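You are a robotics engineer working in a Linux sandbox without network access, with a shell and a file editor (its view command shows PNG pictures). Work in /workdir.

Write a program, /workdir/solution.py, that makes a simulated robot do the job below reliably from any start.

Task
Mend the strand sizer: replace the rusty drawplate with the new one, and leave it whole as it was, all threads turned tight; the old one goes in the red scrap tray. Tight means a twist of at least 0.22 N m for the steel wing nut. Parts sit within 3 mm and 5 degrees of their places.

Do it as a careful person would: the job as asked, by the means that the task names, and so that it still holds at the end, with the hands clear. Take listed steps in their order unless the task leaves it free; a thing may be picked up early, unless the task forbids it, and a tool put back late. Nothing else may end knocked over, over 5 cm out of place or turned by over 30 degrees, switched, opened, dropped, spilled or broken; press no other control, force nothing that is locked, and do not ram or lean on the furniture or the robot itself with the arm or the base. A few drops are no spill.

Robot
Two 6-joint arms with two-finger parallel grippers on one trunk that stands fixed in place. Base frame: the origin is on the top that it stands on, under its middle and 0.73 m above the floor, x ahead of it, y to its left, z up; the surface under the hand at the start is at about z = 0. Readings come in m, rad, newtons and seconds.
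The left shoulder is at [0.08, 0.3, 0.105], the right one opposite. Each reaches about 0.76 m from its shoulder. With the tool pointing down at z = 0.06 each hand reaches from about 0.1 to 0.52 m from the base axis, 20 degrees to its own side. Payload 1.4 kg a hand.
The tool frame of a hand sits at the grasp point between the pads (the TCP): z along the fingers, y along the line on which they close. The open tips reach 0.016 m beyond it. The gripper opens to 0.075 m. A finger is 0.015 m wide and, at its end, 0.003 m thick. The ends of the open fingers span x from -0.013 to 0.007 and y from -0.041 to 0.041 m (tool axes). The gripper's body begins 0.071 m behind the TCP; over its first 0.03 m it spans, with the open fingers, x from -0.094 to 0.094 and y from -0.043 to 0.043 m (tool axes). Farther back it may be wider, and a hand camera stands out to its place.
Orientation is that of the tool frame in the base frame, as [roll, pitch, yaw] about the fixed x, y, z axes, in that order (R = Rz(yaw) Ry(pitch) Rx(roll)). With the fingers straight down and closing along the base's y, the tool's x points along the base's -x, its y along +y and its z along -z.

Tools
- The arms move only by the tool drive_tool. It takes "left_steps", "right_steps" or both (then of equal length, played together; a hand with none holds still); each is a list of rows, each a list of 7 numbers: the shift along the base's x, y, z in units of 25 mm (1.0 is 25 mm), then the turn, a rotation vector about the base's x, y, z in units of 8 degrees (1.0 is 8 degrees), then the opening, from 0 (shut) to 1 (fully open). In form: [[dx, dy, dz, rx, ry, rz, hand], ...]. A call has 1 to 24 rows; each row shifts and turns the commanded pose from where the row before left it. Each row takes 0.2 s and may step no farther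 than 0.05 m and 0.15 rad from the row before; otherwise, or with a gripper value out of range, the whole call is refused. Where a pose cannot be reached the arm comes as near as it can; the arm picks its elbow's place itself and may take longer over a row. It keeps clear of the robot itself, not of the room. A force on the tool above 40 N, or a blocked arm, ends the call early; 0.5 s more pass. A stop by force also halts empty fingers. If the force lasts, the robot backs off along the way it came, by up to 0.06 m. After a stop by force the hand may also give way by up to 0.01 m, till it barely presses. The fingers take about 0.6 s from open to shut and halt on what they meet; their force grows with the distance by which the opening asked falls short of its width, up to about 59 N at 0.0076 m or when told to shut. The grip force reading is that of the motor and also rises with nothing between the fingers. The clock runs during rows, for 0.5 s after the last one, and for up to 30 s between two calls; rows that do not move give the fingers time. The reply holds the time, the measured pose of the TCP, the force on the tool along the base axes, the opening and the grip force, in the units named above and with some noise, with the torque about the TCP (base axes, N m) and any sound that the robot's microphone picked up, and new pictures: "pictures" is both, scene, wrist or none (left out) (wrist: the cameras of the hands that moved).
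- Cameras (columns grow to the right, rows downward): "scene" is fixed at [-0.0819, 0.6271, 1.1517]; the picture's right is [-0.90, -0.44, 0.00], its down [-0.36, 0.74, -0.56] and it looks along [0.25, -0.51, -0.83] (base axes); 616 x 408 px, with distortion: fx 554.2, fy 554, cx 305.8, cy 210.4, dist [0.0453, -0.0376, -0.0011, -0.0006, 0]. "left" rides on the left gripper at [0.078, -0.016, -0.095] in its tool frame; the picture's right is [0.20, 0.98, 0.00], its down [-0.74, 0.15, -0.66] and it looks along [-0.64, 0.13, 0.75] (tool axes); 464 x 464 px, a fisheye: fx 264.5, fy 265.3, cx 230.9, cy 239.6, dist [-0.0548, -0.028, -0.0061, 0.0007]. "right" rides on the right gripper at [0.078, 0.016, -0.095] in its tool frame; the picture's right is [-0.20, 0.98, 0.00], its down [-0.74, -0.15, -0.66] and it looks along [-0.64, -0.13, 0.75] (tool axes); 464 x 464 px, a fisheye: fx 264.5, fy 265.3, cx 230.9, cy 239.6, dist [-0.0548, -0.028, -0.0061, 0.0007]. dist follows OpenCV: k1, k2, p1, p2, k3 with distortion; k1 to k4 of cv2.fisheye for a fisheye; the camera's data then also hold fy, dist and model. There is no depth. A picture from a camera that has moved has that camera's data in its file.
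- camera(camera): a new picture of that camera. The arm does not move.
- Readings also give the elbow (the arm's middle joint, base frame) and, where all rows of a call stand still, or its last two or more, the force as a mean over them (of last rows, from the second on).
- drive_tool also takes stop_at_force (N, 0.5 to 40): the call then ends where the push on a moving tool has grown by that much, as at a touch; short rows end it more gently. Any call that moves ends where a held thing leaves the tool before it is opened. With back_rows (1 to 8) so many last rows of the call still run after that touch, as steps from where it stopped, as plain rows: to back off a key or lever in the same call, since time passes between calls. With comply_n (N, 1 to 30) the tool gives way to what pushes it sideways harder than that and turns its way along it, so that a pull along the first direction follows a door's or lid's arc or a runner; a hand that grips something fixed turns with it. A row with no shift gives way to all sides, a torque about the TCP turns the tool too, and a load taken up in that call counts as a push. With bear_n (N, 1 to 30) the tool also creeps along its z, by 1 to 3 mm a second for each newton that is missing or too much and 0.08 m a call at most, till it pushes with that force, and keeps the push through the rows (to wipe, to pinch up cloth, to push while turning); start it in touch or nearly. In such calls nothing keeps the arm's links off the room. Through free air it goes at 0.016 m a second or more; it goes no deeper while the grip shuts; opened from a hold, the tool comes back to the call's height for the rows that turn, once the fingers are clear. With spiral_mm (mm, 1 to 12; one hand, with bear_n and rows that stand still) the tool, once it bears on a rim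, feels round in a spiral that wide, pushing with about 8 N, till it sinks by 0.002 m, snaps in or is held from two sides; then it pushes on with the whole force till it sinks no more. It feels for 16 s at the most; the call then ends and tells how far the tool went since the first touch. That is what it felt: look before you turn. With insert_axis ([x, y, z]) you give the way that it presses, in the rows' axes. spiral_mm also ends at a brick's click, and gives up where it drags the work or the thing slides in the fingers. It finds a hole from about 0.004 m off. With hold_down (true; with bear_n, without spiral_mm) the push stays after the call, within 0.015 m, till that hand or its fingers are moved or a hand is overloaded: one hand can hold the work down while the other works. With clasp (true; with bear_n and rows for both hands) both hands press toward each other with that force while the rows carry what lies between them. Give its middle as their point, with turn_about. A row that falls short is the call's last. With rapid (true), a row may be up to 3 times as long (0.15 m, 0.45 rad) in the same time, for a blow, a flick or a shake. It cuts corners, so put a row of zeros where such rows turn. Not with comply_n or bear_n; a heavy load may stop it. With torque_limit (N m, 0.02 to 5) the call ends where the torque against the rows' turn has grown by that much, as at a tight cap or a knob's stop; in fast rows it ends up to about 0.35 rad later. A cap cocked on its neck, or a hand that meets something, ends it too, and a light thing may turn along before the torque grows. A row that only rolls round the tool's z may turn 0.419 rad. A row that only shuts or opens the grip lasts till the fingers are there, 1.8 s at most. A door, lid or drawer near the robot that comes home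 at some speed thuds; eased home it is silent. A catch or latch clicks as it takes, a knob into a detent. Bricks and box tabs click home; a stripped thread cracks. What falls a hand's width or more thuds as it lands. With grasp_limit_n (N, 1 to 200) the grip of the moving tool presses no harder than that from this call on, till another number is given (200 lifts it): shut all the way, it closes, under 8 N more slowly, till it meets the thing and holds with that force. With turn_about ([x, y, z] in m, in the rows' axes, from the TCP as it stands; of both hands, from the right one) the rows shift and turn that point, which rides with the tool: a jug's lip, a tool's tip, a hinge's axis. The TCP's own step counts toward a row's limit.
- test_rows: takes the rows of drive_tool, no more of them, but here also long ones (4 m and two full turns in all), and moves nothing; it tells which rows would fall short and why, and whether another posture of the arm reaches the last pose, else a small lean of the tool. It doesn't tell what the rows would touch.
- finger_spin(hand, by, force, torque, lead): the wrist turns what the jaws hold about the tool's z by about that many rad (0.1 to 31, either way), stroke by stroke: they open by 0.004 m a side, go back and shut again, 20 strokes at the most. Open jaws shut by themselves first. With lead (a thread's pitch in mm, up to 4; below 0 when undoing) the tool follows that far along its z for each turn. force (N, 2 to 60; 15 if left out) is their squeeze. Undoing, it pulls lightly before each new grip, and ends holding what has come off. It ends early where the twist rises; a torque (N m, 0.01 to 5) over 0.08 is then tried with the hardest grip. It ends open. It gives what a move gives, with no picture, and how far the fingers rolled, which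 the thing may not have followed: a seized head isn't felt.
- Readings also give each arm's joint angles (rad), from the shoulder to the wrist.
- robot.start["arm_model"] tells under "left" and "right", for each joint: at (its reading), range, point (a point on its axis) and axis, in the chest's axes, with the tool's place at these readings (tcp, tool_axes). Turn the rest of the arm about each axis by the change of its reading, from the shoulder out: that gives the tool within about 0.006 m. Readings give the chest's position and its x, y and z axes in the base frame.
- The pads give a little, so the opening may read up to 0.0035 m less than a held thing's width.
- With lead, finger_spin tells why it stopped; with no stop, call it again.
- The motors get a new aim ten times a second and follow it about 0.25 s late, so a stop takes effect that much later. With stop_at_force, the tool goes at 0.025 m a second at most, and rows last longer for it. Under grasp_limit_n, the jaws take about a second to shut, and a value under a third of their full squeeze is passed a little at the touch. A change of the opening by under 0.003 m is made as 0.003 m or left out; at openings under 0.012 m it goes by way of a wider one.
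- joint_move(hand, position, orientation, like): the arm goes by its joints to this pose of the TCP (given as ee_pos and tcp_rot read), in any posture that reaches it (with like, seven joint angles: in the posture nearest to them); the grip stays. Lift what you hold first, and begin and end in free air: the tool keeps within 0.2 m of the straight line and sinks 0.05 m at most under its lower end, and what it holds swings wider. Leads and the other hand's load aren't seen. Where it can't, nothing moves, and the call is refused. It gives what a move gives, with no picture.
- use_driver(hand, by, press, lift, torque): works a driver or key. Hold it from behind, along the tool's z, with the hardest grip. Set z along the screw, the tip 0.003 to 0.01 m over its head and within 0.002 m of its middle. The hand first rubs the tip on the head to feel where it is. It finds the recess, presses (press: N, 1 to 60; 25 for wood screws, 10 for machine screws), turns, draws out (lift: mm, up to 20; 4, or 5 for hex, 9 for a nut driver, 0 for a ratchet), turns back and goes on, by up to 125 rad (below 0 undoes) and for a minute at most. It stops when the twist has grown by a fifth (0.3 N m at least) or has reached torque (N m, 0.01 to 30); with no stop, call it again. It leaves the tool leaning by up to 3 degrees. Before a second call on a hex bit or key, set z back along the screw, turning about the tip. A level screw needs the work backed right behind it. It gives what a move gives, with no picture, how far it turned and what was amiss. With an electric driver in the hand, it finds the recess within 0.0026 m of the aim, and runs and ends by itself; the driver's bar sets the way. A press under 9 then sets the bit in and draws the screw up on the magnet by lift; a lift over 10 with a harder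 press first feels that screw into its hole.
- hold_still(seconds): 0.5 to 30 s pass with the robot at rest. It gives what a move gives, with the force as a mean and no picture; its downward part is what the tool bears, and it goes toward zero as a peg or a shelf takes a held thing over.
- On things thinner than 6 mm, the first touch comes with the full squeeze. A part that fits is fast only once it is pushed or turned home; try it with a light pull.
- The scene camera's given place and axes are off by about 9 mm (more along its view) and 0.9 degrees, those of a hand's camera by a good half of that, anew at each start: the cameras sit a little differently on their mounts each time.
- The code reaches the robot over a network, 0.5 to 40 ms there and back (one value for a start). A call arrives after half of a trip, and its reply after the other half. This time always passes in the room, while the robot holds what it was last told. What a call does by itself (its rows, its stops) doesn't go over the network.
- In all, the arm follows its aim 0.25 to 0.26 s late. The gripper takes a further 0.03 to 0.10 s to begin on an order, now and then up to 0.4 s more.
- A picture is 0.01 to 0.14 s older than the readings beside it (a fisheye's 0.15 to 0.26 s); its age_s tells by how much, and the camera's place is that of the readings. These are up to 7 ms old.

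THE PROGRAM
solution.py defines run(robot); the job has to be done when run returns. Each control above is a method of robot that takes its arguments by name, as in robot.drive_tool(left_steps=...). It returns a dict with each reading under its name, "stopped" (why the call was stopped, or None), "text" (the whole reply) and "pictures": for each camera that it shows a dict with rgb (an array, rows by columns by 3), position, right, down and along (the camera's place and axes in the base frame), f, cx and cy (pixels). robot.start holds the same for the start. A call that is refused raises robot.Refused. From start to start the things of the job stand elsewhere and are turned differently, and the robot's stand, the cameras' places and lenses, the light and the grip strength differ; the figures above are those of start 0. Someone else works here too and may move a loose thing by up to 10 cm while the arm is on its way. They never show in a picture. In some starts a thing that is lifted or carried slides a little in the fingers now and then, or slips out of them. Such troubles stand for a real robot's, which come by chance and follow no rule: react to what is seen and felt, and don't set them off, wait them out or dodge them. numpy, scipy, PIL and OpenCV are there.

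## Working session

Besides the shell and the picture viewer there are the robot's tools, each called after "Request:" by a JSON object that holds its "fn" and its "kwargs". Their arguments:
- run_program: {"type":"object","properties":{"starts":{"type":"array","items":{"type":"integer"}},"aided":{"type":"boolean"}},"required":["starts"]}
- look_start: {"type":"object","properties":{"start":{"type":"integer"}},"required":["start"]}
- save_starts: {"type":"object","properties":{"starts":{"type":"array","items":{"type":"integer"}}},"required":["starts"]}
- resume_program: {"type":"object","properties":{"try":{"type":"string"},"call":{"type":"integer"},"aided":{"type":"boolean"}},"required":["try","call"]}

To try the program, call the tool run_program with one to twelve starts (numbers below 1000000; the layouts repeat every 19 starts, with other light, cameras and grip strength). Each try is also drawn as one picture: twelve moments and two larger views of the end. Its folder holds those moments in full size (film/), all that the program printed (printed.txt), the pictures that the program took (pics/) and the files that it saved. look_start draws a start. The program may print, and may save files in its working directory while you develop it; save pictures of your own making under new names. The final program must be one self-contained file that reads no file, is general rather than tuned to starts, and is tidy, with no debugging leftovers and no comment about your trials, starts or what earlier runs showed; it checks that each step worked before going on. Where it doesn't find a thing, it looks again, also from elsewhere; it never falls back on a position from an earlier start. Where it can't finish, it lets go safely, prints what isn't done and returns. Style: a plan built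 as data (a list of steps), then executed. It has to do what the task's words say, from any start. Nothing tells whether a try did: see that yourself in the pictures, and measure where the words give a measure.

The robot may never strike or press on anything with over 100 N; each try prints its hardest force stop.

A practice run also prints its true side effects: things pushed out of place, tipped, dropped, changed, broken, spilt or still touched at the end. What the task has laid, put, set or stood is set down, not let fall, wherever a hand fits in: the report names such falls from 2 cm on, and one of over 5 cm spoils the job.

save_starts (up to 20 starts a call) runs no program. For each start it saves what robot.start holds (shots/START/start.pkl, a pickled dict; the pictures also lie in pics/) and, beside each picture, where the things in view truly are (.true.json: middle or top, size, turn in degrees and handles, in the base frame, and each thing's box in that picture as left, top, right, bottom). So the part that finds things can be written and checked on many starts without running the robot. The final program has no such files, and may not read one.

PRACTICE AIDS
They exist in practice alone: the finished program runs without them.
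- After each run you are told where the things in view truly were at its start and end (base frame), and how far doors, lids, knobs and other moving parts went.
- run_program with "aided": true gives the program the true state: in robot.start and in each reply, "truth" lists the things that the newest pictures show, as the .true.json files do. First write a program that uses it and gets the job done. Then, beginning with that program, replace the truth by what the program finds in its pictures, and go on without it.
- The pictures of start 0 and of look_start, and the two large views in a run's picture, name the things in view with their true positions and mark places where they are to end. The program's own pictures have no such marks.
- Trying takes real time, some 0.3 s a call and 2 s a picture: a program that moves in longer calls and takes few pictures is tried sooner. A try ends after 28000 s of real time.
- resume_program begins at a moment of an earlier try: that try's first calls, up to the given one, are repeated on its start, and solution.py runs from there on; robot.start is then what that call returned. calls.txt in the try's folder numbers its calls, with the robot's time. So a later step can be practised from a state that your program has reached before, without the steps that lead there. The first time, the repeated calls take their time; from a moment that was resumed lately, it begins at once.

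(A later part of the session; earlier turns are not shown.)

```bash
cd /workdir && cat src/a_geom.py src/b_solids.py src/c_view.py
```

```text
from copy import copy

import cv2
import numpy as np
from scipy.spatial import ConvexHull
from scipy.spatial.transform import Rotation

MM = 0.001
DEG = np.pi / 180
EX, EY, EZ = np.eye(3)


# ---------------------------------------------------------------- rigid motions

def rot(vector):
    return Rotation.from_rotvec(np.array(vector, float)).as_matrix()


def rotvec(matrix):
    return Rotation.from_matrix(matrix[:3, :3]).as_rotvec()


def pose(at=(0, 0, 0), turn=None):
    out = np.eye(4)
    out[:3, 3] = at
    if turn is not None:
        out[:3, :3] = turn[:3, :3]
    return out


def inv(frame):
    return pose(-frame[:3, :3].T @ frame[:3, 3], frame[:3, :3].T)


def carry(frame, points):
    return np.asarray(points, float) @ frame[:3, :3].T + frame[:3, 3]


def motion(six):
    """The rigid motion of a shift and a rotation vector."""
    return pose(six[:3], rot(six[3:]))


def six_of(frame):
    return np.r_[frame[:3, 3], rotvec(frame)]


def spin(angle):
    return pose(turn=rot(EZ * angle))


def shifted(frame, by):
    return pose(frame[:3, 3] + by, frame)


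def unit(vector):
    return vector / (np.linalg.norm(vector, axis=-1, keepdims=True) + 1e-12)


def wrap(angle, period=2 * np.pi):
    return (angle + period / 2) % period - period / 2


def slant(frame):
    """The angle between a frame's z and the vertical."""
    return np.arccos(min(abs(frame[2, 2]), 1))


def heading(vector):
    return np.arctan2(vector[1], vector[0])


def tilt(lean, toward):
    """The turn that makes downward fingers lean toward a heading."""
    return rot(lean * np.array([np.sin(toward), -np.cos(toward), 0]))


def downward(at, yaw, lean=0.0, toward=0.0):
    """A tool pose with the fingers down and the camera looking along `yaw`; the fingers may lean."""
    return pose(at, tilt(lean, toward) @ rot(EZ * yaw) @ np.diag([-1.0, 1, -1]))
from a_geom import *  # dev


# ---------------------------------------------------------------- solids

# Colours as (log red/green, log blue/green), which shadows hardly change.
TINT = {"grey": (0, 0), "steel": (0, 0), "black": (0, 0), "wood": (0.26, -0.45), "green": (-0.45, -0.30),
        "brass": (0.25, -1.20), "rust": (0.80, -0.55), "red": (1.05, -0.10)}
COLOURS = list(TINT)
TINTS = np.array(list(TINT.values()), float)


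class Shape:
    """A rigid thing made of convex pieces, each given by its corners (mm) and its colour."""

    def __init__(self, *pieces):
        self.pieces = pieces
        planes, starts, ends, sides, owner = [], [], [], [], []
        count = 0
        for index, (corners, _) in enumerate(pieces):
            hull = ConvexHull(np.asarray(corners, float) * MM)
            starts.append(sum(map(len, planes)))
            planes.append(np.unique(hull.equations.round(7), axis=0))
            for face, others in enumerate(hull.neighbors):
                for k, other in enumerate(others):
                    normals = hull.equations[[face, other], :3]
                    if other > face and normals[0] @ normals[1] < 0.99999:
                        ends.append(np.delete(hull.simplices[face], k) + count)
                        sides.append(normals)
                        owner.append(index)
            count += len(corners)
        self.corners = np.vstack([corners for corners, _ in pieces]) * MM
        self.planes, self.starts = np.vstack(planes), np.array(starts)
        self.ends, self.sides, self.owner = np.array(ends), np.array(sides), np.array(owner)
        self.sharp = (self.sides[:, 0] * self.sides[:, 1]).sum(1) < 0.6
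        self.colour = np.array([COLOURS.index(colour) for _, colour in pieces])

    def cast(self, eye, rays):
        """How far each ray goes before it meets the shape, and the piece that it meets."""
        slope = rays @ self.planes[:, :3].T
        reach = -(self.planes[:, :3] @ eye + self.planes[:, 3]) / np.where(abs(slope) < 1e-9, 1e-9, slope)
        enter = np.maximum.reduceat(np.where(slope < 0, reach, -np.inf), self.starts, axis=1)
        leave = np.minimum.reduceat(np.where(slope >= 0, reach, np.inf), self.starts, axis=1)
        depth = np.where((enter < leave) & (enter > 0), enter, np.inf)
        return depth.min(1), depth.argmin(1)

    def outline(self, eye, spacing, most):
        """Sample the edges that face the eye, at least `spacing` rad apart: edge numbers and shares along them."""
        a, b = self.corners[self.ends[:, 0]], self.corners[self.ends[:, 1]]
        facing = (self.sides * (eye - a)[:, None]).sum(2) > 0
        drawn = np.flatnonzero((facing[:, 0] != facing[:, 1]) | (self.sharp & facing[:, 0]))
        seen = np.linalg.norm(unit(a - eye) - unit(b - eye), axis=1)[drawn]
        counts = np.ceil(seen / max(spacing, seen.sum() / most) - 0.25).astype(int)
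        edges = np.repeat(drawn, counts)
        order = np.arange(len(edges)) - np.repeat(np.cumsum(counts) - counts, counts)
        return edges, (order + 0.5) / np.repeat(counts, counts)


def box(xs, ys, zs):
    return [(x, y, z) for x in xs for y in ys for z in zs]


def drum(radius, zs, y=0.0, sides=16):
    angles = np.arange(sides) * 2 * np.pi / sides
    return [(radius * np.cos(a), y + radius * np.sin(a), z) for z in zs for a in angles]


def both(size):
    return -size, size
from b_solids import *  # dev


# ---------------------------------------------------------------- pictures

CELL, SPAN = 2.5 * MM, 0.55
GRID = np.stack(np.meshgrid(*[np.arange(-SPAN, SPAN, CELL)] * 2, [0.0]), axis=-1)[:, :, 0]


class View:
    """One picture with its lens. `pose` and `doubt` tell where the camera was, `blinds` what is in its way."""

    def __init__(self, shot):
        self.fisheye = shot.get("model") == "fisheye"
        self.focal = np.array([shot["f"], shot.get("fy", shot["f"])])
        self.centre = np.array([shot["cx"], shot["cy"]])
        self.dist = np.array(shot.get("dist", np.zeros(5)), float)
        axes = np.column_stack([shot["right"], shot["down"], shot["along"]])
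        self.read = pose(shot["position"], Rotation.from_matrix(axes).as_matrix())
        self.pose, self.doubt, self.blinds = self.read, spread(10 * MM, DEG), []
        self.rgb = np.asarray(shot["rgb"], np.float32)
        self.size = np.array(self.rgb.shape[1::-1])
        lit = (cv2.blur(self.rgb.max(2), (5, 5)) > 14).astype(np.uint8)
        rim = cv2.convexHull(cv2.findNonZero(lit))
        self.field = cv2.erode(cv2.fillConvexPoly(np.zeros_like(lit), rim, 1), np.ones((11, 11), np.uint8),
                               borderValue=0)
        self.rgb *= 110 / np.median(self.rgb[self.field > 0])
        logs = np.log(cv2.GaussianBlur(self.rgb, (0, 0), 0.8) + 8)
        self.tint = np.dstack([logs[..., 0] - logs[..., 1], logs[..., 2] - logs[..., 1]])
        self.tint -= np.median(self.tint[self.field > 0], axis=0).clip(-0.15, 0.15)
        self.smooth = cv2.GaussianBlur(self.rgb, (0, 0), 0.6)

    def project(self, points):
        """Pixels of points that are given in the camera's frame."""
        k, flat, depth = self.dist, points[..., :2], points[..., 2:]
        if self.fisheye:
            radius = np.linalg.norm(flat, axis=-1, keepdims=True) + 1e-12
            angle = np.minimum(np.arctan2(radius, depth), 1.3)
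            flat = flat / radius * angle * np.polyval([*k[3::-1], 1], angle ** 2)
        else:
            flat = flat / np.maximum(depth, 1e-3)
            square = np.minimum((flat ** 2).sum(-1, keepdims=True), 1)
            flat = (flat * (np.polyval([k[4], k[1], k[0], 1], square) + 2 * (flat @ k[[3, 2]])[..., None])
                    + square * k[[3, 2]])
        return flat * self.focal + self.centre

    def rays(self, pixels):
        undo = cv2.fisheye.undistortPoints if self.fisheye else cv2.undistortPoints
        flat = undo(((pixels - self.centre) / self.focal).reshape(-1, 1, 2), np.eye(3), self.dist)
        return unit(np.column_stack([flat.reshape(-1, 2), np.ones(len(flat))]))

    @staticmethod
    def sample(image, pixels):
        grid = pixels.reshape(-1, pixels.shape[-2], 2).astype(np.float32)
        values = cv2.remap(image, grid, None, cv2.INTER_LINEAR, borderMode=cv2.BORDER_REPLICATE)
        return values.reshape(pixels.shape[:-1] + image.shape[2:])

    def shows(self, pixels):
        return (self.sample(self.field, pixels) > 0) & (abs(pixels / self.size - 0.5) < 0.495).all(-1)

    def coloured(self, colour):
        """Which pixels have one of the bright colours."""
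        tint = np.array(TINT[colour])
        share = self.tint @ tint / (tint @ tint)
        aside = abs(self.tint @ (tint[::-1] * [1, -1])) / (tint @ tint)
        return ((share > 0.5) & (aside < 0.3 * share + 0.05)).astype(np.uint8)

    def overhead(self, image, height=0.0):
        """An image of this view, laid on a level plane and seen from above, on the cells of GRID."""
        seen = carry(inv(self.pose), GRID + EZ * height)
        pixels = self.project(seen)
        return self.sample(image, pixels) * (self.shows(pixels) & (seen[..., 2] > 0.5 * np.linalg.norm(seen, axis=-1)))


def cast(things, rays):
    """Depth and colour of what rays from the camera meet; things are (shape, pose in the camera's frame)."""
    depth, colour = np.full(len(rays), np.inf), np.zeros(len(rays), int)
    for shape, place in things:
        reach, piece = shape.cast(inv(place)[:3, 3], rays @ place[:3, :3])
        colour = np.where(reach < depth, shape.colour[piece], colour)
        depth = np.minimum(depth, reach)
    return depth, colour


class Outline:
    """Points on the edges of a shape that the camera should see, and the colours on their two sides."""

    def __init__(self, view, shape, place, others=(), most=1000, margin=3.0):
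        edges, share = shape.outline(inv(place)[:3, 3], 2.5 / view.focal[0], most)
        a, b = shape.corners[shape.ends[edges, 0]], shape.corners[shape.ends[edges, 1]]
        points = a + share[:, None] * (b - a)
        seen = carry(place, points)
        pixels = view.project(seen)
        along = unit(view.project(carry(place, points + 0.2 * MM * unit(b - a))) - pixels)
        across = along[:, ::-1] * [-1, 1]
        keep = view.shows(pixels) & (seen[:, 2] > 0.01) if len(edges) else np.zeros(0, bool)
        colours = np.zeros((2, len(edges)), int)
        if keep.any():
            things, distance = [(shape, place), *others], np.linalg.norm(seen, axis=1)
            keep &= cast(things, unit(seen))[0] > distance - 0.5 * MM
            for side, sign in enumerate((-1, 1)):
                colours[side] = cast(things, view.rays(pixels + sign * 1.2 * across))[1]
                if others:
                    keep &= cast(others, view.rays(pixels + sign * margin * across))[0] > distance - 6 * MM
        self.view, self.edges, self.share = view, edges[keep], share[keep]
        self.points, self.across, self.colours = points[keep], across[keep], colours[:, keep]
        mirror = (self.colours == COLOURS.index("steel")).any(0)
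        self.step = (TINTS[self.colours[1]] - TINTS[self.colours[0]]) * ~mirror[:, None]
        black = self.colours == COLOURS.index("black")
        self.rise = black[0] * 1.0 - black[1]
        self.border = self.colours[0] != self.colours[1]

    def pixels(self, place):
        return self.view.project(carry(place, self.points))

    def profile(self, image, pixels, offsets):
        along = self.across[:, ::-1] * [-1, 1]
        line = pixels[:, None] + offsets[:, None] * self.across[:, None]
        return sum(self.view.sample(image, line + t * along[:, None]) for t in (-1.3, 0, 1.3)) / 3

    def evidence(self, pixels, reach):
        """For offsets across each edge point: how much the picture there looks like that edge (0 to 1)."""
        offsets = np.arange(-reach - 2, reach + 2.1, 0.5)
        rgb, tint = (self.profile(image, pixels, offsets) for image in (self.view.smooth, self.view.tint))
        slope = rgb[:, 6:-2] - rgb[:, 2:-6]
        level = (rgb[:, 8:] + rgb[:, :-8]).mean(2) / 2
        contrast = np.linalg.norm(slope, axis=2) / (level + 30)
        score = contrast / (contrast + 0.25)
        size = np.linalg.norm(self.step, axis=1)
        agree = ((tint[:, 8:] - tint[:, :-8]) * self.step[:, None]).sum(2) / (size[:, None] ** 2 + 1e-6)
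        score = np.where(size[:, None] > 0.2, (0.4 + 0.6 * score) * (agree * 1.6).clip(0, 1), 0.8 * score)
        score *= (self.rise[:, None] * slope.sum(2) >= 0) | (size[:, None] > 0.2)
        return offsets[4:-4], score, contrast

    def find(self, pixels, reach):
        """Offset (px) of the picture's edge from each point, and the trust in it."""
        offsets, score, contrast = self.evidence(pixels, reach + 0.5)
        peak = (contrast[:, 1:-1] >= contrast[:, :-2]) & (contrast[:, 1:-1] > contrast[:, 2:])
        merit = peak * score[:, 1:-1] * np.exp(-0.5 * (offsets[1:-1] / (0.8 * reach)) ** 2)
        rows, best = np.arange(len(pixels)), merit.argmax(1) + 1
        before, at, after = (contrast[rows, best + k] for k in (-1, 0, 1))
        fine = (0.25 * (before - after) / np.minimum(before - 2 * at + after, -1e-6)).clip(-0.25, 0.25)
        trust = np.where(merit.max(1) > 0, ((score[rows, best] - 0.12) / 0.4).clip(0, 1), 0)
        return offsets[best] + fine, trust

    def slopes(self, place):
        """How each point's offset changes with a small motion of the shape in its own frame."""
        here = self.pixels(place)
        return np.column_stack([((self.pixels(place @ motion(d)) - here) * self.across).sum(1)
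                                for d in np.eye(6) * 1e-5]) / 1e-5


class Fit:
    """Moves a shape till its edges lie on the picture's. `doubt` is the covariance of its pose (own frame)."""

    def __init__(self, view, shape, place, doubt, others=(), reaches=(8, 5, 3, 2, 1.5)):
        start, stiff = place, np.linalg.inv(doubt)
        self.place, self.info, self.match, self.firm, self.count = place, np.zeros((6, 6)), 0.0, 0.0, 0
        for reach in reaches:
            self.outline = line = Outline(view, shape, place, others, margin=min(reach, 4) + 1)
            if len(line.points) < 8:
                return
            found, trust = line.find(line.pixels(place), reach)
            slopes, astray = line.slopes(place), six_of(inv(start) @ place)
            step = np.zeros(6)
            for scale in np.maximum(reach * np.array([0.7, 0.5, 0.35, 0.25, 0.25]), 0.45):
                weight = trust / (1 + ((found - slopes @ step) / scale) ** 2) ** 2 / max(1.5, reach) ** 2
                info = slopes.T @ (weight[:, None] * slopes)
                step = np.linalg.solve(info + stiff, slopes.T @ (weight * found) - stiff @ astray)
            place = place @ motion(step)
        self.miss, self.trust = found - slopes @ step, trust
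        self.good = (abs(self.miss) < 0.9) & (trust > 0.2)
        self.place, self.info, self.count = place, info, int(self.good.sum())
        self.match = self.good[line.border].mean() if line.border.any() else 0.0
        pull = slopes[line.border, :3] ** 2
        self.firm = (self.good[line.border] @ pull / (pull.sum(0) + 1e-3 * pull.sum() + 1e-9)).min()


def spread(shift, turn):
    return np.diag(np.r_[np.broadcast_to(shift, 3), np.broadcast_to(turn, 3)] ** 2)


def adjoint(frame):
    """Maps a small motion given in `frame` to the same motion given in its parent."""
    turn, out = frame[:3, :3], np.zeros((6, 6))
    out[:3, :3] = out[3:, 3:] = turn
    out[:3, 3:] = np.cross(frame[:3, 3], turn.T).T
    return out


def moved_doubt(frame, doubt):
    return adjoint(frame) @ doubt @ adjoint(frame).T


def likeness(line, places):
    """How well an outline lies on the picture at each of many poses; the closer the poses, the finer the test."""
    view = line.view
    pixels = view.project(np.einsum("nij,mj->nmi", places[:, :3, :3], line.points) + places[:, None, :3, 3])
    width = np.clip(0.5 * (pixels * line.across).sum(2).std(0).mean(), 1.5, 9)
    out, back = pixels + width * line.across, pixels - width * line.across
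    size = (line.step ** 2).sum(1)
    tinted = size > 0.04
    score = np.zeros(pixels.shape[:2])
    if tinted.any():
        change = view.sample(view.tint, out[:, tinted]) - view.sample(view.tint, back[:, tinted])
        score[:, tinted] = (1.4 * (change * line.step[tinted]).sum(2) / size[tinted]).clip(0, 1)
    if not tinted.all():
        a, b = (view.sample(view.smooth, side[:, ~tinted]).mean(2) for side in (out, back))
        change = (a - b) / ((a + b) / 2 + 30)
        change = np.where(line.rise[~tinted] != 0, change * line.rise[~tinted], 0.6 * abs(change)).clip(0)
        score[:, ~tinted] = change / (change + 0.15)
    return score.mean(1)


def search(view, shape, place, doubt, others=(), rounds=5, tries=900):
    """A rough pose from a wide doubt: random poses are drawn ever closer round the best of the last draw."""
    chance = np.random.default_rng(0)
    start, stiff, mean, scatter = place, np.linalg.inv(doubt), np.zeros(6), doubt
    for _ in range(rounds):
        line = Outline(view, shape, place, others, most=400)
        if len(line.points) < 8:
            break
        for _ in range(2):
            sixes = mean + chance.standard_normal((tries, 6)) @ np.linalg.cholesky(scatter).T
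            moves = np.tile(np.eye(4), (tries, 1, 1))
            moves[:, :3, 3], moves[:, :3, :3] = sixes[:, :3], rot(sixes[:, 3:])
            score = likeness(line, start @ moves) - 0.002 * ((sixes @ stiff) * sixes).sum(1)
            best = sixes[np.argsort(-score)[:tries // 25]]
            mean, scatter = best[:tries // 75].mean(0), 1.3 * np.cov(best.T) + 1e-4 * doubt
        place = start @ motion(mean)
    return place
```

```bash
cd /workdir && cat src/f_bench.py
```

```text
from e_arm import *  # dev


# ---------------------------------------------------------------- what is known of the bench

def on_top(shift, turn, rise=0.3 * MM):
    """The doubt of a thing that stands on a level top."""
    return spread(np.array([shift, shift, rise]), np.array([0.2 * DEG, 0.2 * DEG, turn]))


def upright(place):
    return pose(place[:3, 3]) @ spin(heading(place[:3, 0]))


def at_cells(cells, points):
    """The values of a map of the bench under these points."""
    index = np.round((points[..., :2] + SPAN) / CELL).astype(int).clip(0, len(cells) - 1)
    return cells[index[..., 1], index[..., 0]]


def plain_cells(view):
    """The cells that show nothing but the bench's plain top, and those that show the brighter paper of the leaflet."""
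    level, tinted = cv2.GaussianBlur(view.rgb.mean(2), (0, 0), 1.0), np.linalg.norm(view.tint, axis=2)
    near = view.overhead(level * (tinted < 0.13))[np.linalg.norm(GRID, axis=2) < 0.2]
    if (near > 60).sum() < 200:
        return np.zeros((2, *GRID.shape[:2]), bool)
    level /= np.median(near[near > 60])
    ripple = cv2.morphologyEx(level, cv2.MORPH_GRADIENT, np.ones((3, 3), np.uint8))
    masks = (tinted < 0.13) & (level > 0.6) & (level < 1.3) & (ripple < 0.14), (tinted < 0.25) & (level > 1.2)
    close = np.linalg.norm(GRID - view.pose[:3, 3], axis=2) < 2.2 * view.pose[2, 3]
    bare, paper = (view.overhead(mask.astype(np.uint8)) * close for mask in masks)
    return cv2.morphologyEx(bare, cv2.MORPH_OPEN, np.ones((9, 9), np.uint8)) > 0, paper > 0


def patches(view, mask, height):
    """The patches of a mask, laid on a level plane: the middle, the long axis (as y) and the sides of each."""
    flat = cv2.morphologyEx(view.overhead(mask, height), cv2.MORPH_CLOSE, np.ones((3, 3), np.uint8))
    for contour in cv2.findContours(flat, cv2.RETR_EXTERNAL, cv2.CHAIN_APPROX_SIMPLE)[0]:
        middle, sides, angle = cv2.minAreaRect(contour)
        yaw = wrap(angle * DEG + (sides[0] > sides[1]) * np.pi / 2, np.pi)
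        yield pose([*(np.array(middle) * CELL - SPAN), 0]) @ spin(yaw), (np.sort(sides) + 1) * CELL


def match(view, shape, seen, doubt, others, wide):
    """Fit a shape near a pose in the camera's frame. On a small shape, edges are sought close by only."""
    reaches = (8, 5, 3, 2, 1.5) if np.ptp(shape.corners, axis=0).max() > 0.06 else (4, 3, 2, 1.5)
    return Fit(view, shape, search(view, shape, seen, doubt, others) if wide else seen, doubt, others, reaches)


def sighting(view, shape, place, doubt, others, wide=False):
    """Fit a shape near a pose on the bench. The fit's `found` is the pose at which it is seen."""
    seen = inv(view.pose) @ place
    doubt = doubt + moved_doubt(inv(seen), view.doubt)
    others = view.blinds + [(other.shape, inv(view.pose) @ other.place) for other in others]
    fit = match(view, shape, seen, doubt, others, wide)
    fit.found = view.pose @ fit.place
    return fit


def best_of(fits, least):
    good = (fit for fit in fits if fit.match >= least and fit.firm >= least / 2 and fit.count >= 15)
    return max(good, key=lambda fit: fit.match, default=None)


def spot(view, shape, colour, height, size, others=(), least=0.6):
    """Look for a shape anywhere in a picture, starting from the patches of a colour that have about this size."""
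    guesses = [(abs(np.log(sides / size)).sum(), place) for place, sides in patches(view, view.coloured(colour), height)
               if 0.45 * size[1] < sides[1] < 1.6 * size[1] + 0.02 and 0.4 * size[0] < sides[0] < 2.5 * size[0] + 0.02
               and not any(other.colour == colour and other.distance(place[:3, 3]) < 8 * MM for other in others)]
    return best_of((sighting(view, shape, place, on_top(4 * MM + 0.05 * size[1], 6 * DEG), others, wide=True)
                    for _, place in sorted(guesses, key=lambda guess: guess[0])[:3]), least)


class Bench:
    """Where the things are, in the sizer's frame, and which cells of the bench were seen bare."""

    def __init__(self):
        self.sizer, self.robot = Thing("sizer", FRAME + STUDS), Thing("robot", ROBOT, pose())
        self.tray, self.rack = Thing("scrap tray", TRAY), Thing("plate rack", RACK)
        self.leaflet = Thing("leaflet", LEAFLET)
        parts = [nut("right wing nut", -STUD_Y), nut("left wing nut", STUD_Y), collar("right collar", -STUD_Y),
                 collar("left collar", STUD_Y), bar("clamp bar"), plate("rusty plate", OLD_PLATE),
                 plate("new plate", NEW_PLATE)]
        self.parts = {part.name: part for part in parts}
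        self.new = self.parts["new plate"]
        self.new.place, self.new.mounted, self.racked = None, False, True
        self.bare = np.zeros(GRID.shape[:2], bool)

    def things(self, *but):
        things = [self.sizer, self.tray, self.rack, self.leaflet, *self.parts.values()] if self.sizer.place is not None else []
        return [thing for thing in things if thing.place is not None and thing not in but]

    def landmark(self):
        """The sizer with the parts on it that cannot turn, as one shape, and all other things."""
        fixed = [part for part in self.parts.values() if part.mounted and part.pieces is not NUT]
        pieces = [piece for part in fixed for piece in placed(part.pieces, part.place)]
        return Shape(*self.sizer.pieces, *pieces), self.things(self.sizer, *fixed)

    def clearance(self, points, *but):
        return min(thing.distance(points).min() for thing in [self.robot, *self.things(*but)])

    def charted(self):
        """The cells of which it is known what stands there."""
        near = [thing.distance(GRID + EZ * thing.low[0, 2]) < 30 * MM for thing in self.things() if thing.place[2, 3] < 0.01]
        return np.any([cv2.dilate(self.bare.astype(np.uint8), np.ones((5, 5), np.uint8)), *near], axis=0)

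    def elbow_room(self, reserved):
        """How far each cell is from all that is not bare bench, or too close to a loose part."""
        free = self.bare & (self.robot.distance(GRID) > 15 * MM)
        for thing in self.things() + reserved:
            if thing.place[2, 3] < 0.01:
                free &= thing.distance(GRID) > (30 * MM if isinstance(thing, Part) else 5 * MM)
        return cv2.distanceTransform(free.astype(np.uint8), cv2.DIST_L2, 5) * CELL

    # ---- seeing

    @staticmethod
    def know_fingers(arm, view):
        """Learn from the fingers in a picture how the camera sits on the hand."""
        hand, doubt = arm.expect(arm.hand_at)
        fit = match(view, fingers(arm.gap), hand, doubt, [(PALM, hand)], np.trace(doubt[:3, :3]) > (2 * MM) ** 2)
        if fit.match > 0.6:
            arm.learn(arm.hand_at, fit)

    def look(self, arm):
        """Take a hand picture, and learn from it where the hand is and how it holds its load."""
        view = arm.picture()
        if arm.gap > 0.07:
            self.know_fingers(arm, view)
        view.blinds = [(fingers(arm.gap), arm.hand), (PALM, arm.hand)]
        view.pose, view.doubt = arm.expect(arm.camera_at)
        if arm.load:
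            self.feel(arm, view)
            view.blinds.append((arm.load.shape, arm.hand @ arm.held))
        if self.sizer.place is not None:
            self.locate(arm, view)
            self.bare |= plain_cells(view)[0]
        return view

    def locate(self, arm, view):
        shape, others = self.landmark()
        unsure = np.trace(view.doubt[:3, :3]) > (4 * MM) ** 2
        for wide in (True,) if unsure else (False, True):
            fit = sighting(view, shape, pose(), spread(0.5 * MM, 0.2 * DEG), others, wide)
            view.located = fit.match > 0.6 and fit.count > 80
            if view.located:
                arm.learn(lambda state: inv(arm.camera_at(state)), fit)
                view.pose, view.doubt = arm.expect(arm.camera_at)
            if view.located or len(fit.outline.points) < 100:
                return

    def feel(self, arm, view):
        """See how the load sits in the fingers: as it did, or else slid down and swung."""
        part, seen = arm.load, arm.hand @ arm.held
        others = view.blinds + [(thing.shape, inv(view.pose) @ thing.place) for thing in self.things()]
        for slid, (along, down, swing) in enumerate([(0.7, 0.25, 0.7), (1.5, 4, 6)]):
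            doubt = spread(np.array([along, 0.4, down]) * MM, np.array([0.5, swing, 4 if part.round else 0.7]) * DEG)
            doubt = moved_doubt(pose(turn=inv(arm.held)), doubt)
            fit = best_of((match(view, part.shape, seen @ spin(turn), doubt, others, slid) for turn in part.wobble),
                          part.likeness)
            view.felt = fit is not None and (slid or np.linalg.norm((fit.place - seen)[:3, 3]) < 1.6 * MM)
            if view.felt:
                arm.held = inv(arm.hand) @ fit.place
                return

    def find_leaflet(self, views):
        """Find the foot of the standing leaflet: a strip of paper with bare bench before it and at its ends."""
        tally = sum(paper * 1.0 - bare for bare, paper in map(plain_cells, views)).clip(-1, 1).astype(np.float32)
        best, (depth, width, _) = 1.2, self.leaflet.size / 2
        reach = np.arange(-104, 105) * CELL
        for yaw in np.arange(0, 360, 3) * DEG:
            x, y, _ = np.moveaxis(carry(spin(-yaw), np.stack(np.meshgrid(reach, reach, [0]), -1)[:, :, 0]), -1, 0)
            foot = (abs(y) < width) & (abs(x - 0.02) < 0.02)
            rim = (abs(y) < width + 0.03) & (abs(x - 0.005) < 0.035) & ~foot
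            score = cv2.filter2D(tally, -1, foot / foot.sum() - rim / rim.sum(), borderType=cv2.BORDER_CONSTANT)
            if score.max() > best:
                best = score.max()
                self.leaflet.place = pose(GRID.reshape(-1, 3)[score.argmax()]) @ spin(yaw) @ pose(EX * depth)

    def outfit(self, thing):
        """What to look for to find a thing, and what else is about: the rack and its plate count as one."""
        if self.racked and thing in (self.rack, self.new):
            return self.rack, Shape(*RACK, *placed(NEW_PLATE, RACKED)), self.things(self.rack, self.new)
        return thing, Shape(*NUT, *BORE) if thing.pieces is NUT else thing.shape, self.things(thing)

    def note(self, thing, fit):
        if fit:
            thing.place = upright(fit.found)
            if self.racked and thing is self.rack:
                self.new.place = thing.place @ RACKED
        return fit is not None

    def follow(self, view, thing):
        """Look for a thing about where it was."""
        thing, shape, others = self.outfit(thing)
        for wide in (False, True):
            doubt = on_top(8 * MM, 6 * DEG, 3 * MM) if wide else on_top(2 * MM, 2 * DEG, MM)
            fits = (sighting(view, shape, thing.place @ spin(turn), doubt, others, wide) for turn in thing.wobble)
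            if self.note(thing, best_of(fits, thing.likeness)):
                return True
        return False

    def find(self, view, thing):
        """Look for a thing anywhere in a picture."""
        thing, shape, others = self.outfit(thing)
        return self.note(thing, spot(view, shape, thing.colour, 0.6 * thing.size[2], np.sort(thing.size[:2]), others))

    def seated(self, view, part):
        """Whether a part is seen to sit in its place."""
        doubt = spread(np.array([0.5, 0.5, 2]) * MM, np.array([1.5, 1.5, 1]) * DEG)
        fit = best_of((sighting(view, part.shape, part.home, doubt, self.things(part), wide) for wide in (False, True)),
                      part.likeness)
        if fit:
            part.place = fit.found
        return fit is not None and abs(carry(fit.found, part.points) - carry(part.home, part.points)).max() < 3 * MM

    def follow_nut(self, view, part, turns=range(0, 180, 10)):
        """See how a nut stands on its stud."""
        doubt = on_top(0.3 * MM, 5 * DEG, 2 * MM)
        fit = best_of((sighting(view, part.shape, part.place @ spin(turn * DEG), doubt, self.things(part)) for turn in turns), part.likeness)
        if fit:
            part.place = pose([*part.home[:2, 3], fit.found[2, 3]], upright(fit.found))
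        return fit is not None
```

```bash
cd /workdir && cat src/g_job.py
```

```text
from f_bench import *  # dev


# ---------------------------------------------------------------- moving about

REST_HEIGHT, VIEW_HEIGHT = 0.165, 0.185


def swept(tools, gap, load=None, held=None):
    """Points all over a hand and its load, at each of these tool poses."""
    points = np.vstack([hand_points(gap)] + ([carry(held, load.points)] if load else []))
    return np.vstack([carry(tool, points) for tool in tools])


class Mover:
    """Takes the hands about the bench, one at a time, and looks for things."""

    def __init__(self, robot):
        self.robot, self.bench = robot, Bench()
        self.arms = [Arm(robot, side) for side in ("left", "right")]
        self.scene = None

    def travel(self, arm, goal):
        for other in self.arms:
            if other is not arm and not other.resting:
                self.rest(other)
        self.go(arm, goal)

    def go(self, arm, goal):
        """Go up, round the shoulder and down to a pose, no higher than it takes to keep clear of all things."""
        arm.resting, start = False, arm.tool
        ends = arm.polar(start), arm.polar(goal)
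        way, roll = np.linalg.norm((goal - start)[:2, 3]), abs(ends[1][2] - ends[0][2])
        stations = np.linspace(*ends, 3 + 2 * int(max(way / 0.022, roll / 0.38)))
        for height in max(start[2, 3], goal[2, 3]) + np.arange(0, 0.2, 0.006):
            path = [arm.eased(arm.at_polar(height, *station))[0] for station in stations]
            if height > 0.19 or self.bench.clearance(swept(path, arm.gap, arm.load, arm.held), arm.load) > 8 * MM:
                break
        legs = [path[:1]] if height > start[2, 3] + 4 * MM else []
        legs += [path[2::2], [goal]] if height > goal[2, 3] + 4 * MM else [[*path[2:-1:2], goal]]
        for leg in legs:
            arm.unhindered(arm.move(*leg, stride=0.028 if arm.load else 0.035))

    def rest(self, arm):
        self.go(arm, arm.drawn_in(REST_HEIGHT, -10 * DEG, 0))
        arm.resting = True

    def scene_view(self):
        view = View(self.robot.camera(camera="scene")["pictures"]["scene"])
        if self.scene is not None:
            view.pose, view.doubt = self.scene, spread(2 * MM, 0.1 * DEG)
        return view

    def sweep(self, arm):
        """Pictures from a raised hand, from the robot's middle round to the hand's own side."""
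        for roll in (45, -25, -90):
            self.travel(arm, arm.drawn_in(VIEW_HEIGHT, 45 * DEG, roll * DEG))
            yield self.bench.look(arm)

    def views(self):
        """Pictures of the whole bench, from one place after another."""
        for arm in self.arms:
            if not arm.resting:
                self.rest(arm)
        yield self.scene_view()
        for arm in self.arms:
            yield from self.sweep(arm)

    def find(self, thing, view=None):
        """Find a thing anywhere in a picture, or else anywhere on the bench."""
        if not (view and self.bench.find(view, thing) or any(self.bench.find(view, thing) for view in self.views())):
            raise Trouble(f"the {thing.name} is nowhere to be seen")

    def find_sizer(self):
        bench = self.bench
        for view in self.views():
            fit = spot(view, bench.landmark()[0], "green", 94 * MM, bench.parts["clamp bar"].size[:2], least=0.4)
            if fit:
                eye, seen = view.pose[:3, 3], fit.found[:3, 3]
                sizer = pose(eye + (seen - eye) * eye[2] / (eye[2] - seen[2]), upright(fit.found))
                for arm in self.arms:
                    arm.anchor(sizer, on_top(20 * MM, 2 * DEG, 2 * MM))
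                bench.sizer.place, bench.robot.place = pose(), inv(sizer)
                if not view.fisheye:
                    self.scene = view.pose = inv(sizer) @ view.pose
                    bench.bare |= plain_cells(view)[0]
                return
        raise Trouble("the sizer is nowhere to be seen")

    def survey(self):
        """Find the sizer, the tray, the rack with the new plate, and the bench's bare places."""
        bench = self.bench
        if bench.sizer.place is None:
            for arm in self.arms:
                bench.know_fingers(arm, View(self.robot.start["pictures"][arm.side]))
            self.find_sizer()
        views = []
        for arm in self.arms:
            for view in self.sweep(arm):
                bench.find(view, bench.rack if arm.side == "right" else bench.tray)
                views.append(view)
        bench.find_leaflet(views)
        for thing in (bench.rack, bench.tray):
            if thing.place is None:
                self.find(thing)


# ---------------------------------------------------------------- taking and placing parts

class Handler(Mover):
    """Takes parts, and sets them down on the bench or into their places."""

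    def choose(self, part, *places):
        """The arm and the grasp that serve best to take a part and to bring it to these places."""
        charted = self.bench.charted()

        def cost(arm, grasp):
            first = part.place @ grasp
            roll, points = abs(arm.polar(first)[2]), swept([first], part.opening)
            room = self.bench.clearance(points, part)
            if roll > MOST_ROLL - 5 * DEG or room < 0.5 * MM:
                return np.inf
            tools = [place @ grasp for place in places]
            tools = [first] + [arm.at_polar(tool[2, 3], *arm.polar(tool)[:2]) if part.round else tool for tool in tools]
            return (sum(4 * arm.strain(tool) + 0.3 * arm.polar(tool)[1] for tool in tools) + 0.01 * roll
                    + slant(grasp) + 3 * abs(grasp[1, 3])
                    + 20 * max(0, 12 * MM - room) + (not part.mounted) * (1 - at_cells(charted, points).mean()))

        least, arm, grasp = min(((cost(arm, grasp), arm, grasp) for arm in self.arms for grasp in part.grasps),
                                key=lambda option: option[0])
        if least == np.inf:
            raise Trouble(f"no hand gets at the {part.name}")
        return arm, grasp

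    @staticmethod
    def above(part, grasp):
        """How far the hand has to be above a grasp for its fingertips to clear the part and its stud."""
        top = max(part.size[2], STUD_TOP - part.place[2, 3] if part.round and part.place[2, 3] > POST_TOP else 0)
        return EZ * (top - grasp[2, 3] + TIP + 10 * MM)

    def reach_for(self, arm, part, grasp):
        """Bring the open fingers round a part, steering by pictures."""
        self.travel(arm, shifted(part.place @ grasp, self.above(part, grasp)))
        arm.open(part.opening)
        for rise, within in ((self.above(part, grasp), 2 * MM), (0, MM)):
            view = self.bench.look(arm)
            if not (part.mounted or self.bench.follow(view, part)):
                self.find(part, view)
                raise Trouble(f"the {part.name} was not where it had been")
            arm.settle(shifted(part.place @ grasp, rise), within)
            if np.any(rise):
                arm.unhindered(arm.creep(shifted(part.place @ grasp, EZ * 2 * MM), 12 * MM, stop_at_force=25))

    def grip(self, arm, part):
        arm.open(part.width + 4 * MM, max(part.width - 9 * MM, 0), grasp_limit_n=200)
        if not -4.5 * MM < arm.gap - part.width < 2 * MM:
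            raise Trouble(f"the fingers did not close on the {part.name}")

    def lift(self, arm, part):
        """Draw a gripped part straight up till it is free, and see how it has come along."""
        arm.load, arm.held = part, inv(arm.tool) @ part.place
        part.place, part.mounted = None, False
        self.bench.racked &= part is not self.bench.new
        self.draw_up(arm)
        self.bench.look(arm)

    @staticmethod
    def draw_up(arm):
        part, place = arm.load, arm.tool @ arm.held
        threaded = np.linalg.norm((place - part.home)[:2, 3]) < 0.01
        rise = part.entry + 10 * MM - place[2, 3] if threaded else 0.026
        if rise > 2 * MM:
            arm.unhindered(arm.creep(shifted(arm.tool, EZ * rise), 8 * MM, stop_at_force=30))

    def take(self, part, *places):
        """The arm that holds a part, after taking it if none does."""
        for arm in self.arms:
            if arm.load is part:
                return arm
        if part.place is None:
            self.find(part)
        arm, grasp = self.choose(part, *places)
        self.reach_for(arm, part, grasp)
        self.grip(arm, part)
        self.lift(arm, part)
        return arm

    def lower(self, arm, tool, beyond=5 * MM):
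        """Go down to a pose and a little beyond, till the load bears. Tells how far above the pose that was."""
        near, stopped = shifted(tool, EZ * 5 * MM), None
        if arm.tool[2, 3] > near[2, 3] + 3 * MM:
            stopped = arm.creep(near, 8 * MM, stop_at_force=18)
        stopped = stopped or arm.creep(shifted(tool, -EZ * beyond), 2 * MM, stop_at_force=8)
        if stopped and "force" not in stopped:
            arm.unhindered(stopped)
        return arm.tool[2, 3] - tool[2, 3]

    def release(self, arm, place):
        """Let go of a load that stands at this place, and draw the hand up clear of it."""
        part, grasp = arm.load, inv(arm.held)
        arm.relax()
        arm.load, part.place = None, place
        arm.open(part.width + 4 * MM, part.opening)
        arm.unhindered(arm.move(shifted(arm.tool, self.above(part, grasp)), stride=0.015))

    def parking(self, arm, part, held, reserved=()):
        """A bare place for a part, close to the sizer, with room for the hand."""
        bench = self.bench
        room, charted = bench.elbow_room(list(reserved)), bench.charted()
        cells = GRID[::4, ::4].reshape(-1, 3)
        radius = np.linalg.norm((cells - arm.shoulder)[:, :2], axis=1)
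        cells = cells[(at_cells(room, cells) > 25 * MM) & (radius > 0.16) & (radius < 0.4)]
        options = []
        for yaw in np.arange(-180, 180, 30 if part.round else 15) * DEG:
            least = at_cells(room, cells[:, None] + carry(spin(yaw), part.points)).min(1)
            hand = swept([spin(yaw) @ inv(held)], part.opening)
            known = at_cells(charted, cells[:, None] + hand).all(1)
            cost = np.linalg.norm(cells - part.home[:3, 3] * (1, 1, 0), axis=1) - 2 * least.clip(0, 0.04)
            for at, value in zip(cells[known & (least > 12 * MM)], cost[known & (least > 12 * MM)]):
                roll = abs(wrap(yaw + heading(-inv(held)[:3, 0]) - arm.azimuth(at)))
                if roll < 100 * DEG:
                    options.append((value + 0.01 * roll, pose(at) @ spin(yaw)))
        for _, place in sorted(options, key=lambda option: option[0]):
            tools = [shifted(place @ inv(held), EZ * rise) for rise in (0, 0.03)]
            if bench.clearance(swept(tools, part.opening), part) > 18 * MM and not any(map(arm.strain, tools)):
                return place
        raise Trouble(f"there is no bare place for the {part.name}")

    def park(self, arm):
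        """Set the load down on the bench. The bar's place is kept free for it."""
        part, bar, reserved = arm.load, self.bench.parts["clamp bar"], []
        if bar.mounted:
            porter, grasp = self.choose(bar, self.freed(bar))
            reserved = [copy(bar)]
            reserved[0].place = self.parking(porter, bar, inv(grasp))
        place = self.parking(arm, part, arm.held, reserved)
        self.travel(arm, shifted(place @ inv(arm.held), EZ * 0.02))
        self.bench.look(arm)
        arm.settle(shifted(place @ inv(arm.held), EZ * 0.015), 2 * MM)
        if self.lower(arm, place @ inv(arm.held), 8 * MM) > 6 * MM:
            self.bench.bare &= np.linalg.norm(GRID - place[:3, 3], axis=2) > part.size.max()
            raise Trouble(f"something is in the way of the {part.name}")
        self.release(arm, upright(arm.tool @ arm.held))
        self.bench.follow(self.bench.look(arm), part)

    @staticmethod
    def freed(part, by=6 * MM):
        """A part's place straight above its home, just free of the sizer."""
        return pose([*part.home[:2, 3], part.entry + by])

    def sidestep(self, arm):
        """Take a plate to the side of the sizer, so that it passes the studs at a distance."""
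        beside = shifted(self.freed(arm.load, 10 * MM), EX * np.sign(arm.shoulder[0]) * 0.045)
        self.travel(arm, beside @ inv(arm.held))

    def aim(self, arm, place):
        """The tool pose that brings the load to a place. A round part keeps its turn."""
        if arm.load.round:
            place = pose(place[:3, 3], upright(arm.tool @ arm.held))
        return place @ inv(arm.held)

    def insert(self, arm, seat, roll=0.0):
        """Bring the load over its place, line it up by pictures and lower it till it is seated."""
        part = arm.load
        over = self.freed(part, 10 * MM) @ inv(arm.held)
        if part.entry < STUD_TOP and np.linalg.norm((arm.tool - over)[:2, 3]) > 0.01:
            self.sidestep(arm)
        self.travel(arm, arm.at_polar(over[2, 3], *arm.polar(over)[:2], roll) if part.round else over)
        for rise, within in ((7 * MM, MM), (4 * MM, 0.6 * MM)):
            self.bench.look(arm)
            arm.settle(self.aim(arm, self.freed(part, rise)), within)
        if self.lower(arm, self.aim(arm, self.freed(part, -4 * MM)), 2 * MM) > MM:
            raise Trouble(f"the {part.name} did not go in")
        if self.lower(arm, self.aim(arm, seat)) > 3.5 * MM:
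            raise Trouble(f"the {part.name} stuck on its way down")


# ---------------------------------------------------------------- the steps of the job

STROKE_END, WINGS_PASS = 90 * DEG, 64 * MM


class Job(Handler):

    def take_off(self, part):
        if part.mounted or part.place is None:
            self.park(self.take(part, self.freed(part)))

    def put_on(self, part):
        arm = self.take(part, self.freed(part), part.home)
        self.insert(arm, part.home)
        self.release(arm, part.home)
        if not self.bench.seated(self.bench.look(arm), part):
            raise Trouble(f"the {part.name} does not sit in its place")
        part.place, part.mounted = part.home, True

    def scrap(self, part):
        """Stand the plate in the tray, and let it sink flat against a finger."""
        tray = self.bench.tray
        stand = pose((-24 * MM, 0, 4 * MM))
        arm = self.take(part, self.freed(part), tray.place @ stand)
        if np.linalg.norm(arm.tool[:2, 3]) < 0.03:
            self.sidestep(arm)
        self.travel(arm, shifted(tray.place @ stand, EZ * 0.04) @ inv(arm.held))
        view = self.bench.look(arm)
        if not self.bench.follow(view, tray):
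            self.find(tray, view)
            raise Trouble("the tray was not where it had been")
        arm.settle(shifted(tray.place @ stand, EZ * 0.03) @ inv(arm.held), 2 * MM)
        if self.lower(arm, tray.place @ stand @ inv(arm.held), 8 * MM) > 6 * MM:
            raise Trouble("the plate did not reach the tray's floor")
        arm.relax()
        start, across, tips = arm.tool, tray.place[:3, 0], inv(arm.held)[2, 3] - TIP
        aims, gaps = [], []
        for lean in np.arange(0, 91, 6) * DEG:
            top = part.size[2] * np.array([np.sin(lean), np.cos(lean)])
            height = np.clip(top[1] - 20 * MM, 6 * MM, tips)
            gap = 12 * MM + 63 * MM * np.sin(lean) ** 2
            aims.append(arm.aim_for(shifted(start, across * (top[0] + 2 * MM - gap / 2) * (lean > 0) + EZ * (height - tips))))
            gaps.append(gap / 0.075)
        arm.load = None
        arm.unhindered(arm.drive([aim for aim in aims for _ in range(2)], [gap for gap in gaps for _ in range(2)]))
        arm.unhindered(arm.move(shifted(arm.tool, EZ * 0.06), stride=0.015))
        self.bench.look(arm)

    # ---- the wing nuts

    @staticmethod
    def on_nut(arm, part, roll):
        at = carry(part.place, part.grasps[0][:3, 3])
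        return arm.at_polar(at[2], *arm.polar(pose(at))[:2], roll)

    def rolling(self, arm, part, to, lead=0.0):
        """The commands that roll the hand round a stud, rising by `lead` for each rad."""
        start = arm.polar(arm.tool)[2]
        rolls = np.linspace(start, to, 2 + int(abs(to - start) / 0.402))[1:]
        return arm.way(arm.aim, [shifted(self.on_nut(arm, part, roll), EZ * lead * (roll - start)) for roll in rolls])

    def stroke(self, arm, part, to, limit):
        """Turn a gripped nut along its thread. Tells why the turn stopped short, or None."""
        start, lead = arm.polar(arm.tool)[2], PITCH / (2 * np.pi)
        stopped = arm.drive(self.rolling(arm, part, to, lead), torque_limit=limit)
        turned = arm.polar(arm.tool)[2] - start
        part.place = shifted(part.place @ spin(turned), EZ * lead * turned)
        return stopped

    def regrip(self, arm, part, roll):
        """Open wide, roll back over the wings and take the hub again."""
        aims = [arm.aim] + self.rolling(arm, part, roll)
        arm.unhindered(arm.drive(aims, [WINGS_PASS / 0.075] * len(aims)))
        self.grip(arm, part)

    def wing_roll(self, arm, part, way):
        """The roll at which the fingers lie along the wings, at the start of a stroke this way round."""
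        roll = heading(part.place[:3, 0]) - arm.azimuth(part.place[:3, 3])
        return wrap(roll + way * 30 * DEG, np.pi) - way * 30 * DEG

    def take_hub(self, part, way):
        """Take a nut that is on its stud by its hub. Where the wings were misjudged, a light grip finds the way."""
        arm = min(self.arms, key=lambda arm: arm.polar(part.place)[1])
        over = self.above(part, part.grasps[0])
        self.travel(arm, shifted(self.on_nut(arm, part, self.wing_roll(arm, part, way)), over))
        arm.open(WINGS_PASS)
        self.bench.look(arm)
        roll = arm.polar(arm.tool)[2]
        arm.settle(shifted(self.on_nut(arm, part, roll), over), 2 * MM)
        arm.unhindered(arm.creep(shifted(self.on_nut(arm, part, roll), EZ * 2 * MM), 12 * MM, stop_at_force=25))
        self.bench.follow_nut(self.bench.look(arm), part)
        for _ in range(7):
            roll = self.wing_roll(arm, part, way)
            arm.unhindered(arm.drive(self.rolling(arm, part, roll)))
            arm.settle(self.on_nut(arm, part, roll), MM)
            arm.open(0, grasp_limit_n=8)
            if arm.gap < part.width + 1.5 * MM:
                self.grip(arm, part)
                return arm
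            arm.open(WINGS_PASS)
            part.place = part.place @ spin(27 * DEG)
        raise Trouble(f"the fingers do not get at the hub of the {part.name}")

    def comes_off(self, arm):
        """Whether the gripped nut follows a light pull."""
        start, aim = arm.tool, arm.aim
        arm.creep(shifted(start, EZ * 7 * MM), 3.5 * MM)
        if arm.tool[2, 3] - start[2, 3] > 4 * MM:
            return True
        arm.drive(arm.line(arm.aim, aim, 7 * MM))
        return False

    def unscrew(self, part):
        if part.mounted:
            arm = self.take_hub(part, 1)
            for stroke in range(20):
                stopped = self.stroke(arm, part, STROKE_END, 0.35)
                if (stopped or part.place[2, 3] > THREAD_TOP - 2 * MM) and self.comes_off(arm):
                    part.place = shifted(part.place, EZ * 6 * MM)
                    self.lift(arm, part)
                    break
                arm.unhindered(stopped)
                self.regrip(arm, part, -STROKE_END)
            else:
                raise Trouble(f"the {part.name} does not come off")
        self.take_off(part)

    def screw_on(self, part):
        if part.mounted:
            arm = self.take_hub(part, -1)
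        else:
            arm = self.take(part, self.freed(part))
            start = pose([*part.home[:2, 3], THREAD_TOP])
            self.insert(arm, start, STROKE_END)
            arm.relax()
            part.place, part.mounted, arm.load = pose(start[:3, 3], upright(arm.tool @ arm.held)), True, None
        for stroke in range(20):
            if self.stroke(arm, part, -STROKE_END, 0.3):
                break
            self.regrip(arm, part, STROKE_END)
        else:
            raise Trouble(f"the {part.name} does not get tight")
        self.tighten(arm, part)
        arm.relax()
        arm.open(part.width + 6 * MM, WINGS_PASS)
        arm.unhindered(arm.move(shifted(arm.tool, self.above(part, part.grasps[0])), stride=0.015))
        self.bench.follow_nut(self.bench.look(arm), part)

    def tighten(self, arm, part):
        """Turn on in small steps till the twist is well over what is asked."""
        enough = max(arm.torque[2] + 0.35, 0.5)
        for step in range(1, 16):
            aim = arm.aim @ spin(4 * DEG)
            arm.unhindered(arm.drive([aim] * 3))
            print('   tz', arm.torque[2], np.degrees(arm.polar(arm.tool)[2]))  # dev
            if arm.torque[2] > enough:
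                return
        raise Trouble(f"the {part.name} does not get tight")

    def withdraw(self):
        for arm in self.arms:
            self.rest(arm)

    # ---- going through the plan

    def recover(self):
        """After a trouble: note what has left the fingers, and bring the hand up into free air."""
        for arm in self.arms:
            if arm.load and arm.gap < max(arm.load.width - 6 * MM, 0.7 * MM):
                arm.load = None
            if arm.load:
                self.draw_up(arm)
            elif not arm.resting:
                arm.open(min(arm.gap + 0.02, 0.075))
                arm.move(shifted(arm.tool, EZ * np.clip(0.155 - arm.tool[2, 3], 0.005, 0.05)), stride=0.015)

    def attempt(self, step, name):
        """Do a step of the plan, anew after a trouble. Tells whether it is done."""
        for tried in range(4):
            try:
                if tried:
                    self.recover()
                getattr(self, step)(*([self.bench.parts[name]] if name else []))
                return True
            except (Trouble, self.robot.Refused) as trouble:
                print(f"{step} {name or ''}: {trouble}")
        return False


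PLAN = [
    ("survey", None),
    ("unscrew", "right wing nut"),
    ("unscrew", "left wing nut"),
    ("take_off", "left collar"),
    ("take_off", "right collar"),
    ("take_off", "clamp bar"),
    ("scrap", "rusty plate"),
    ("put_on", "new plate"),
    ("put_on", "clamp bar"),
    ("put_on", "right collar"),
    ("put_on", "left collar"),
    ("screw_on", "left wing nut"),
    ("screw_on", "right wing nut"),
    ("withdraw", None),
]
```

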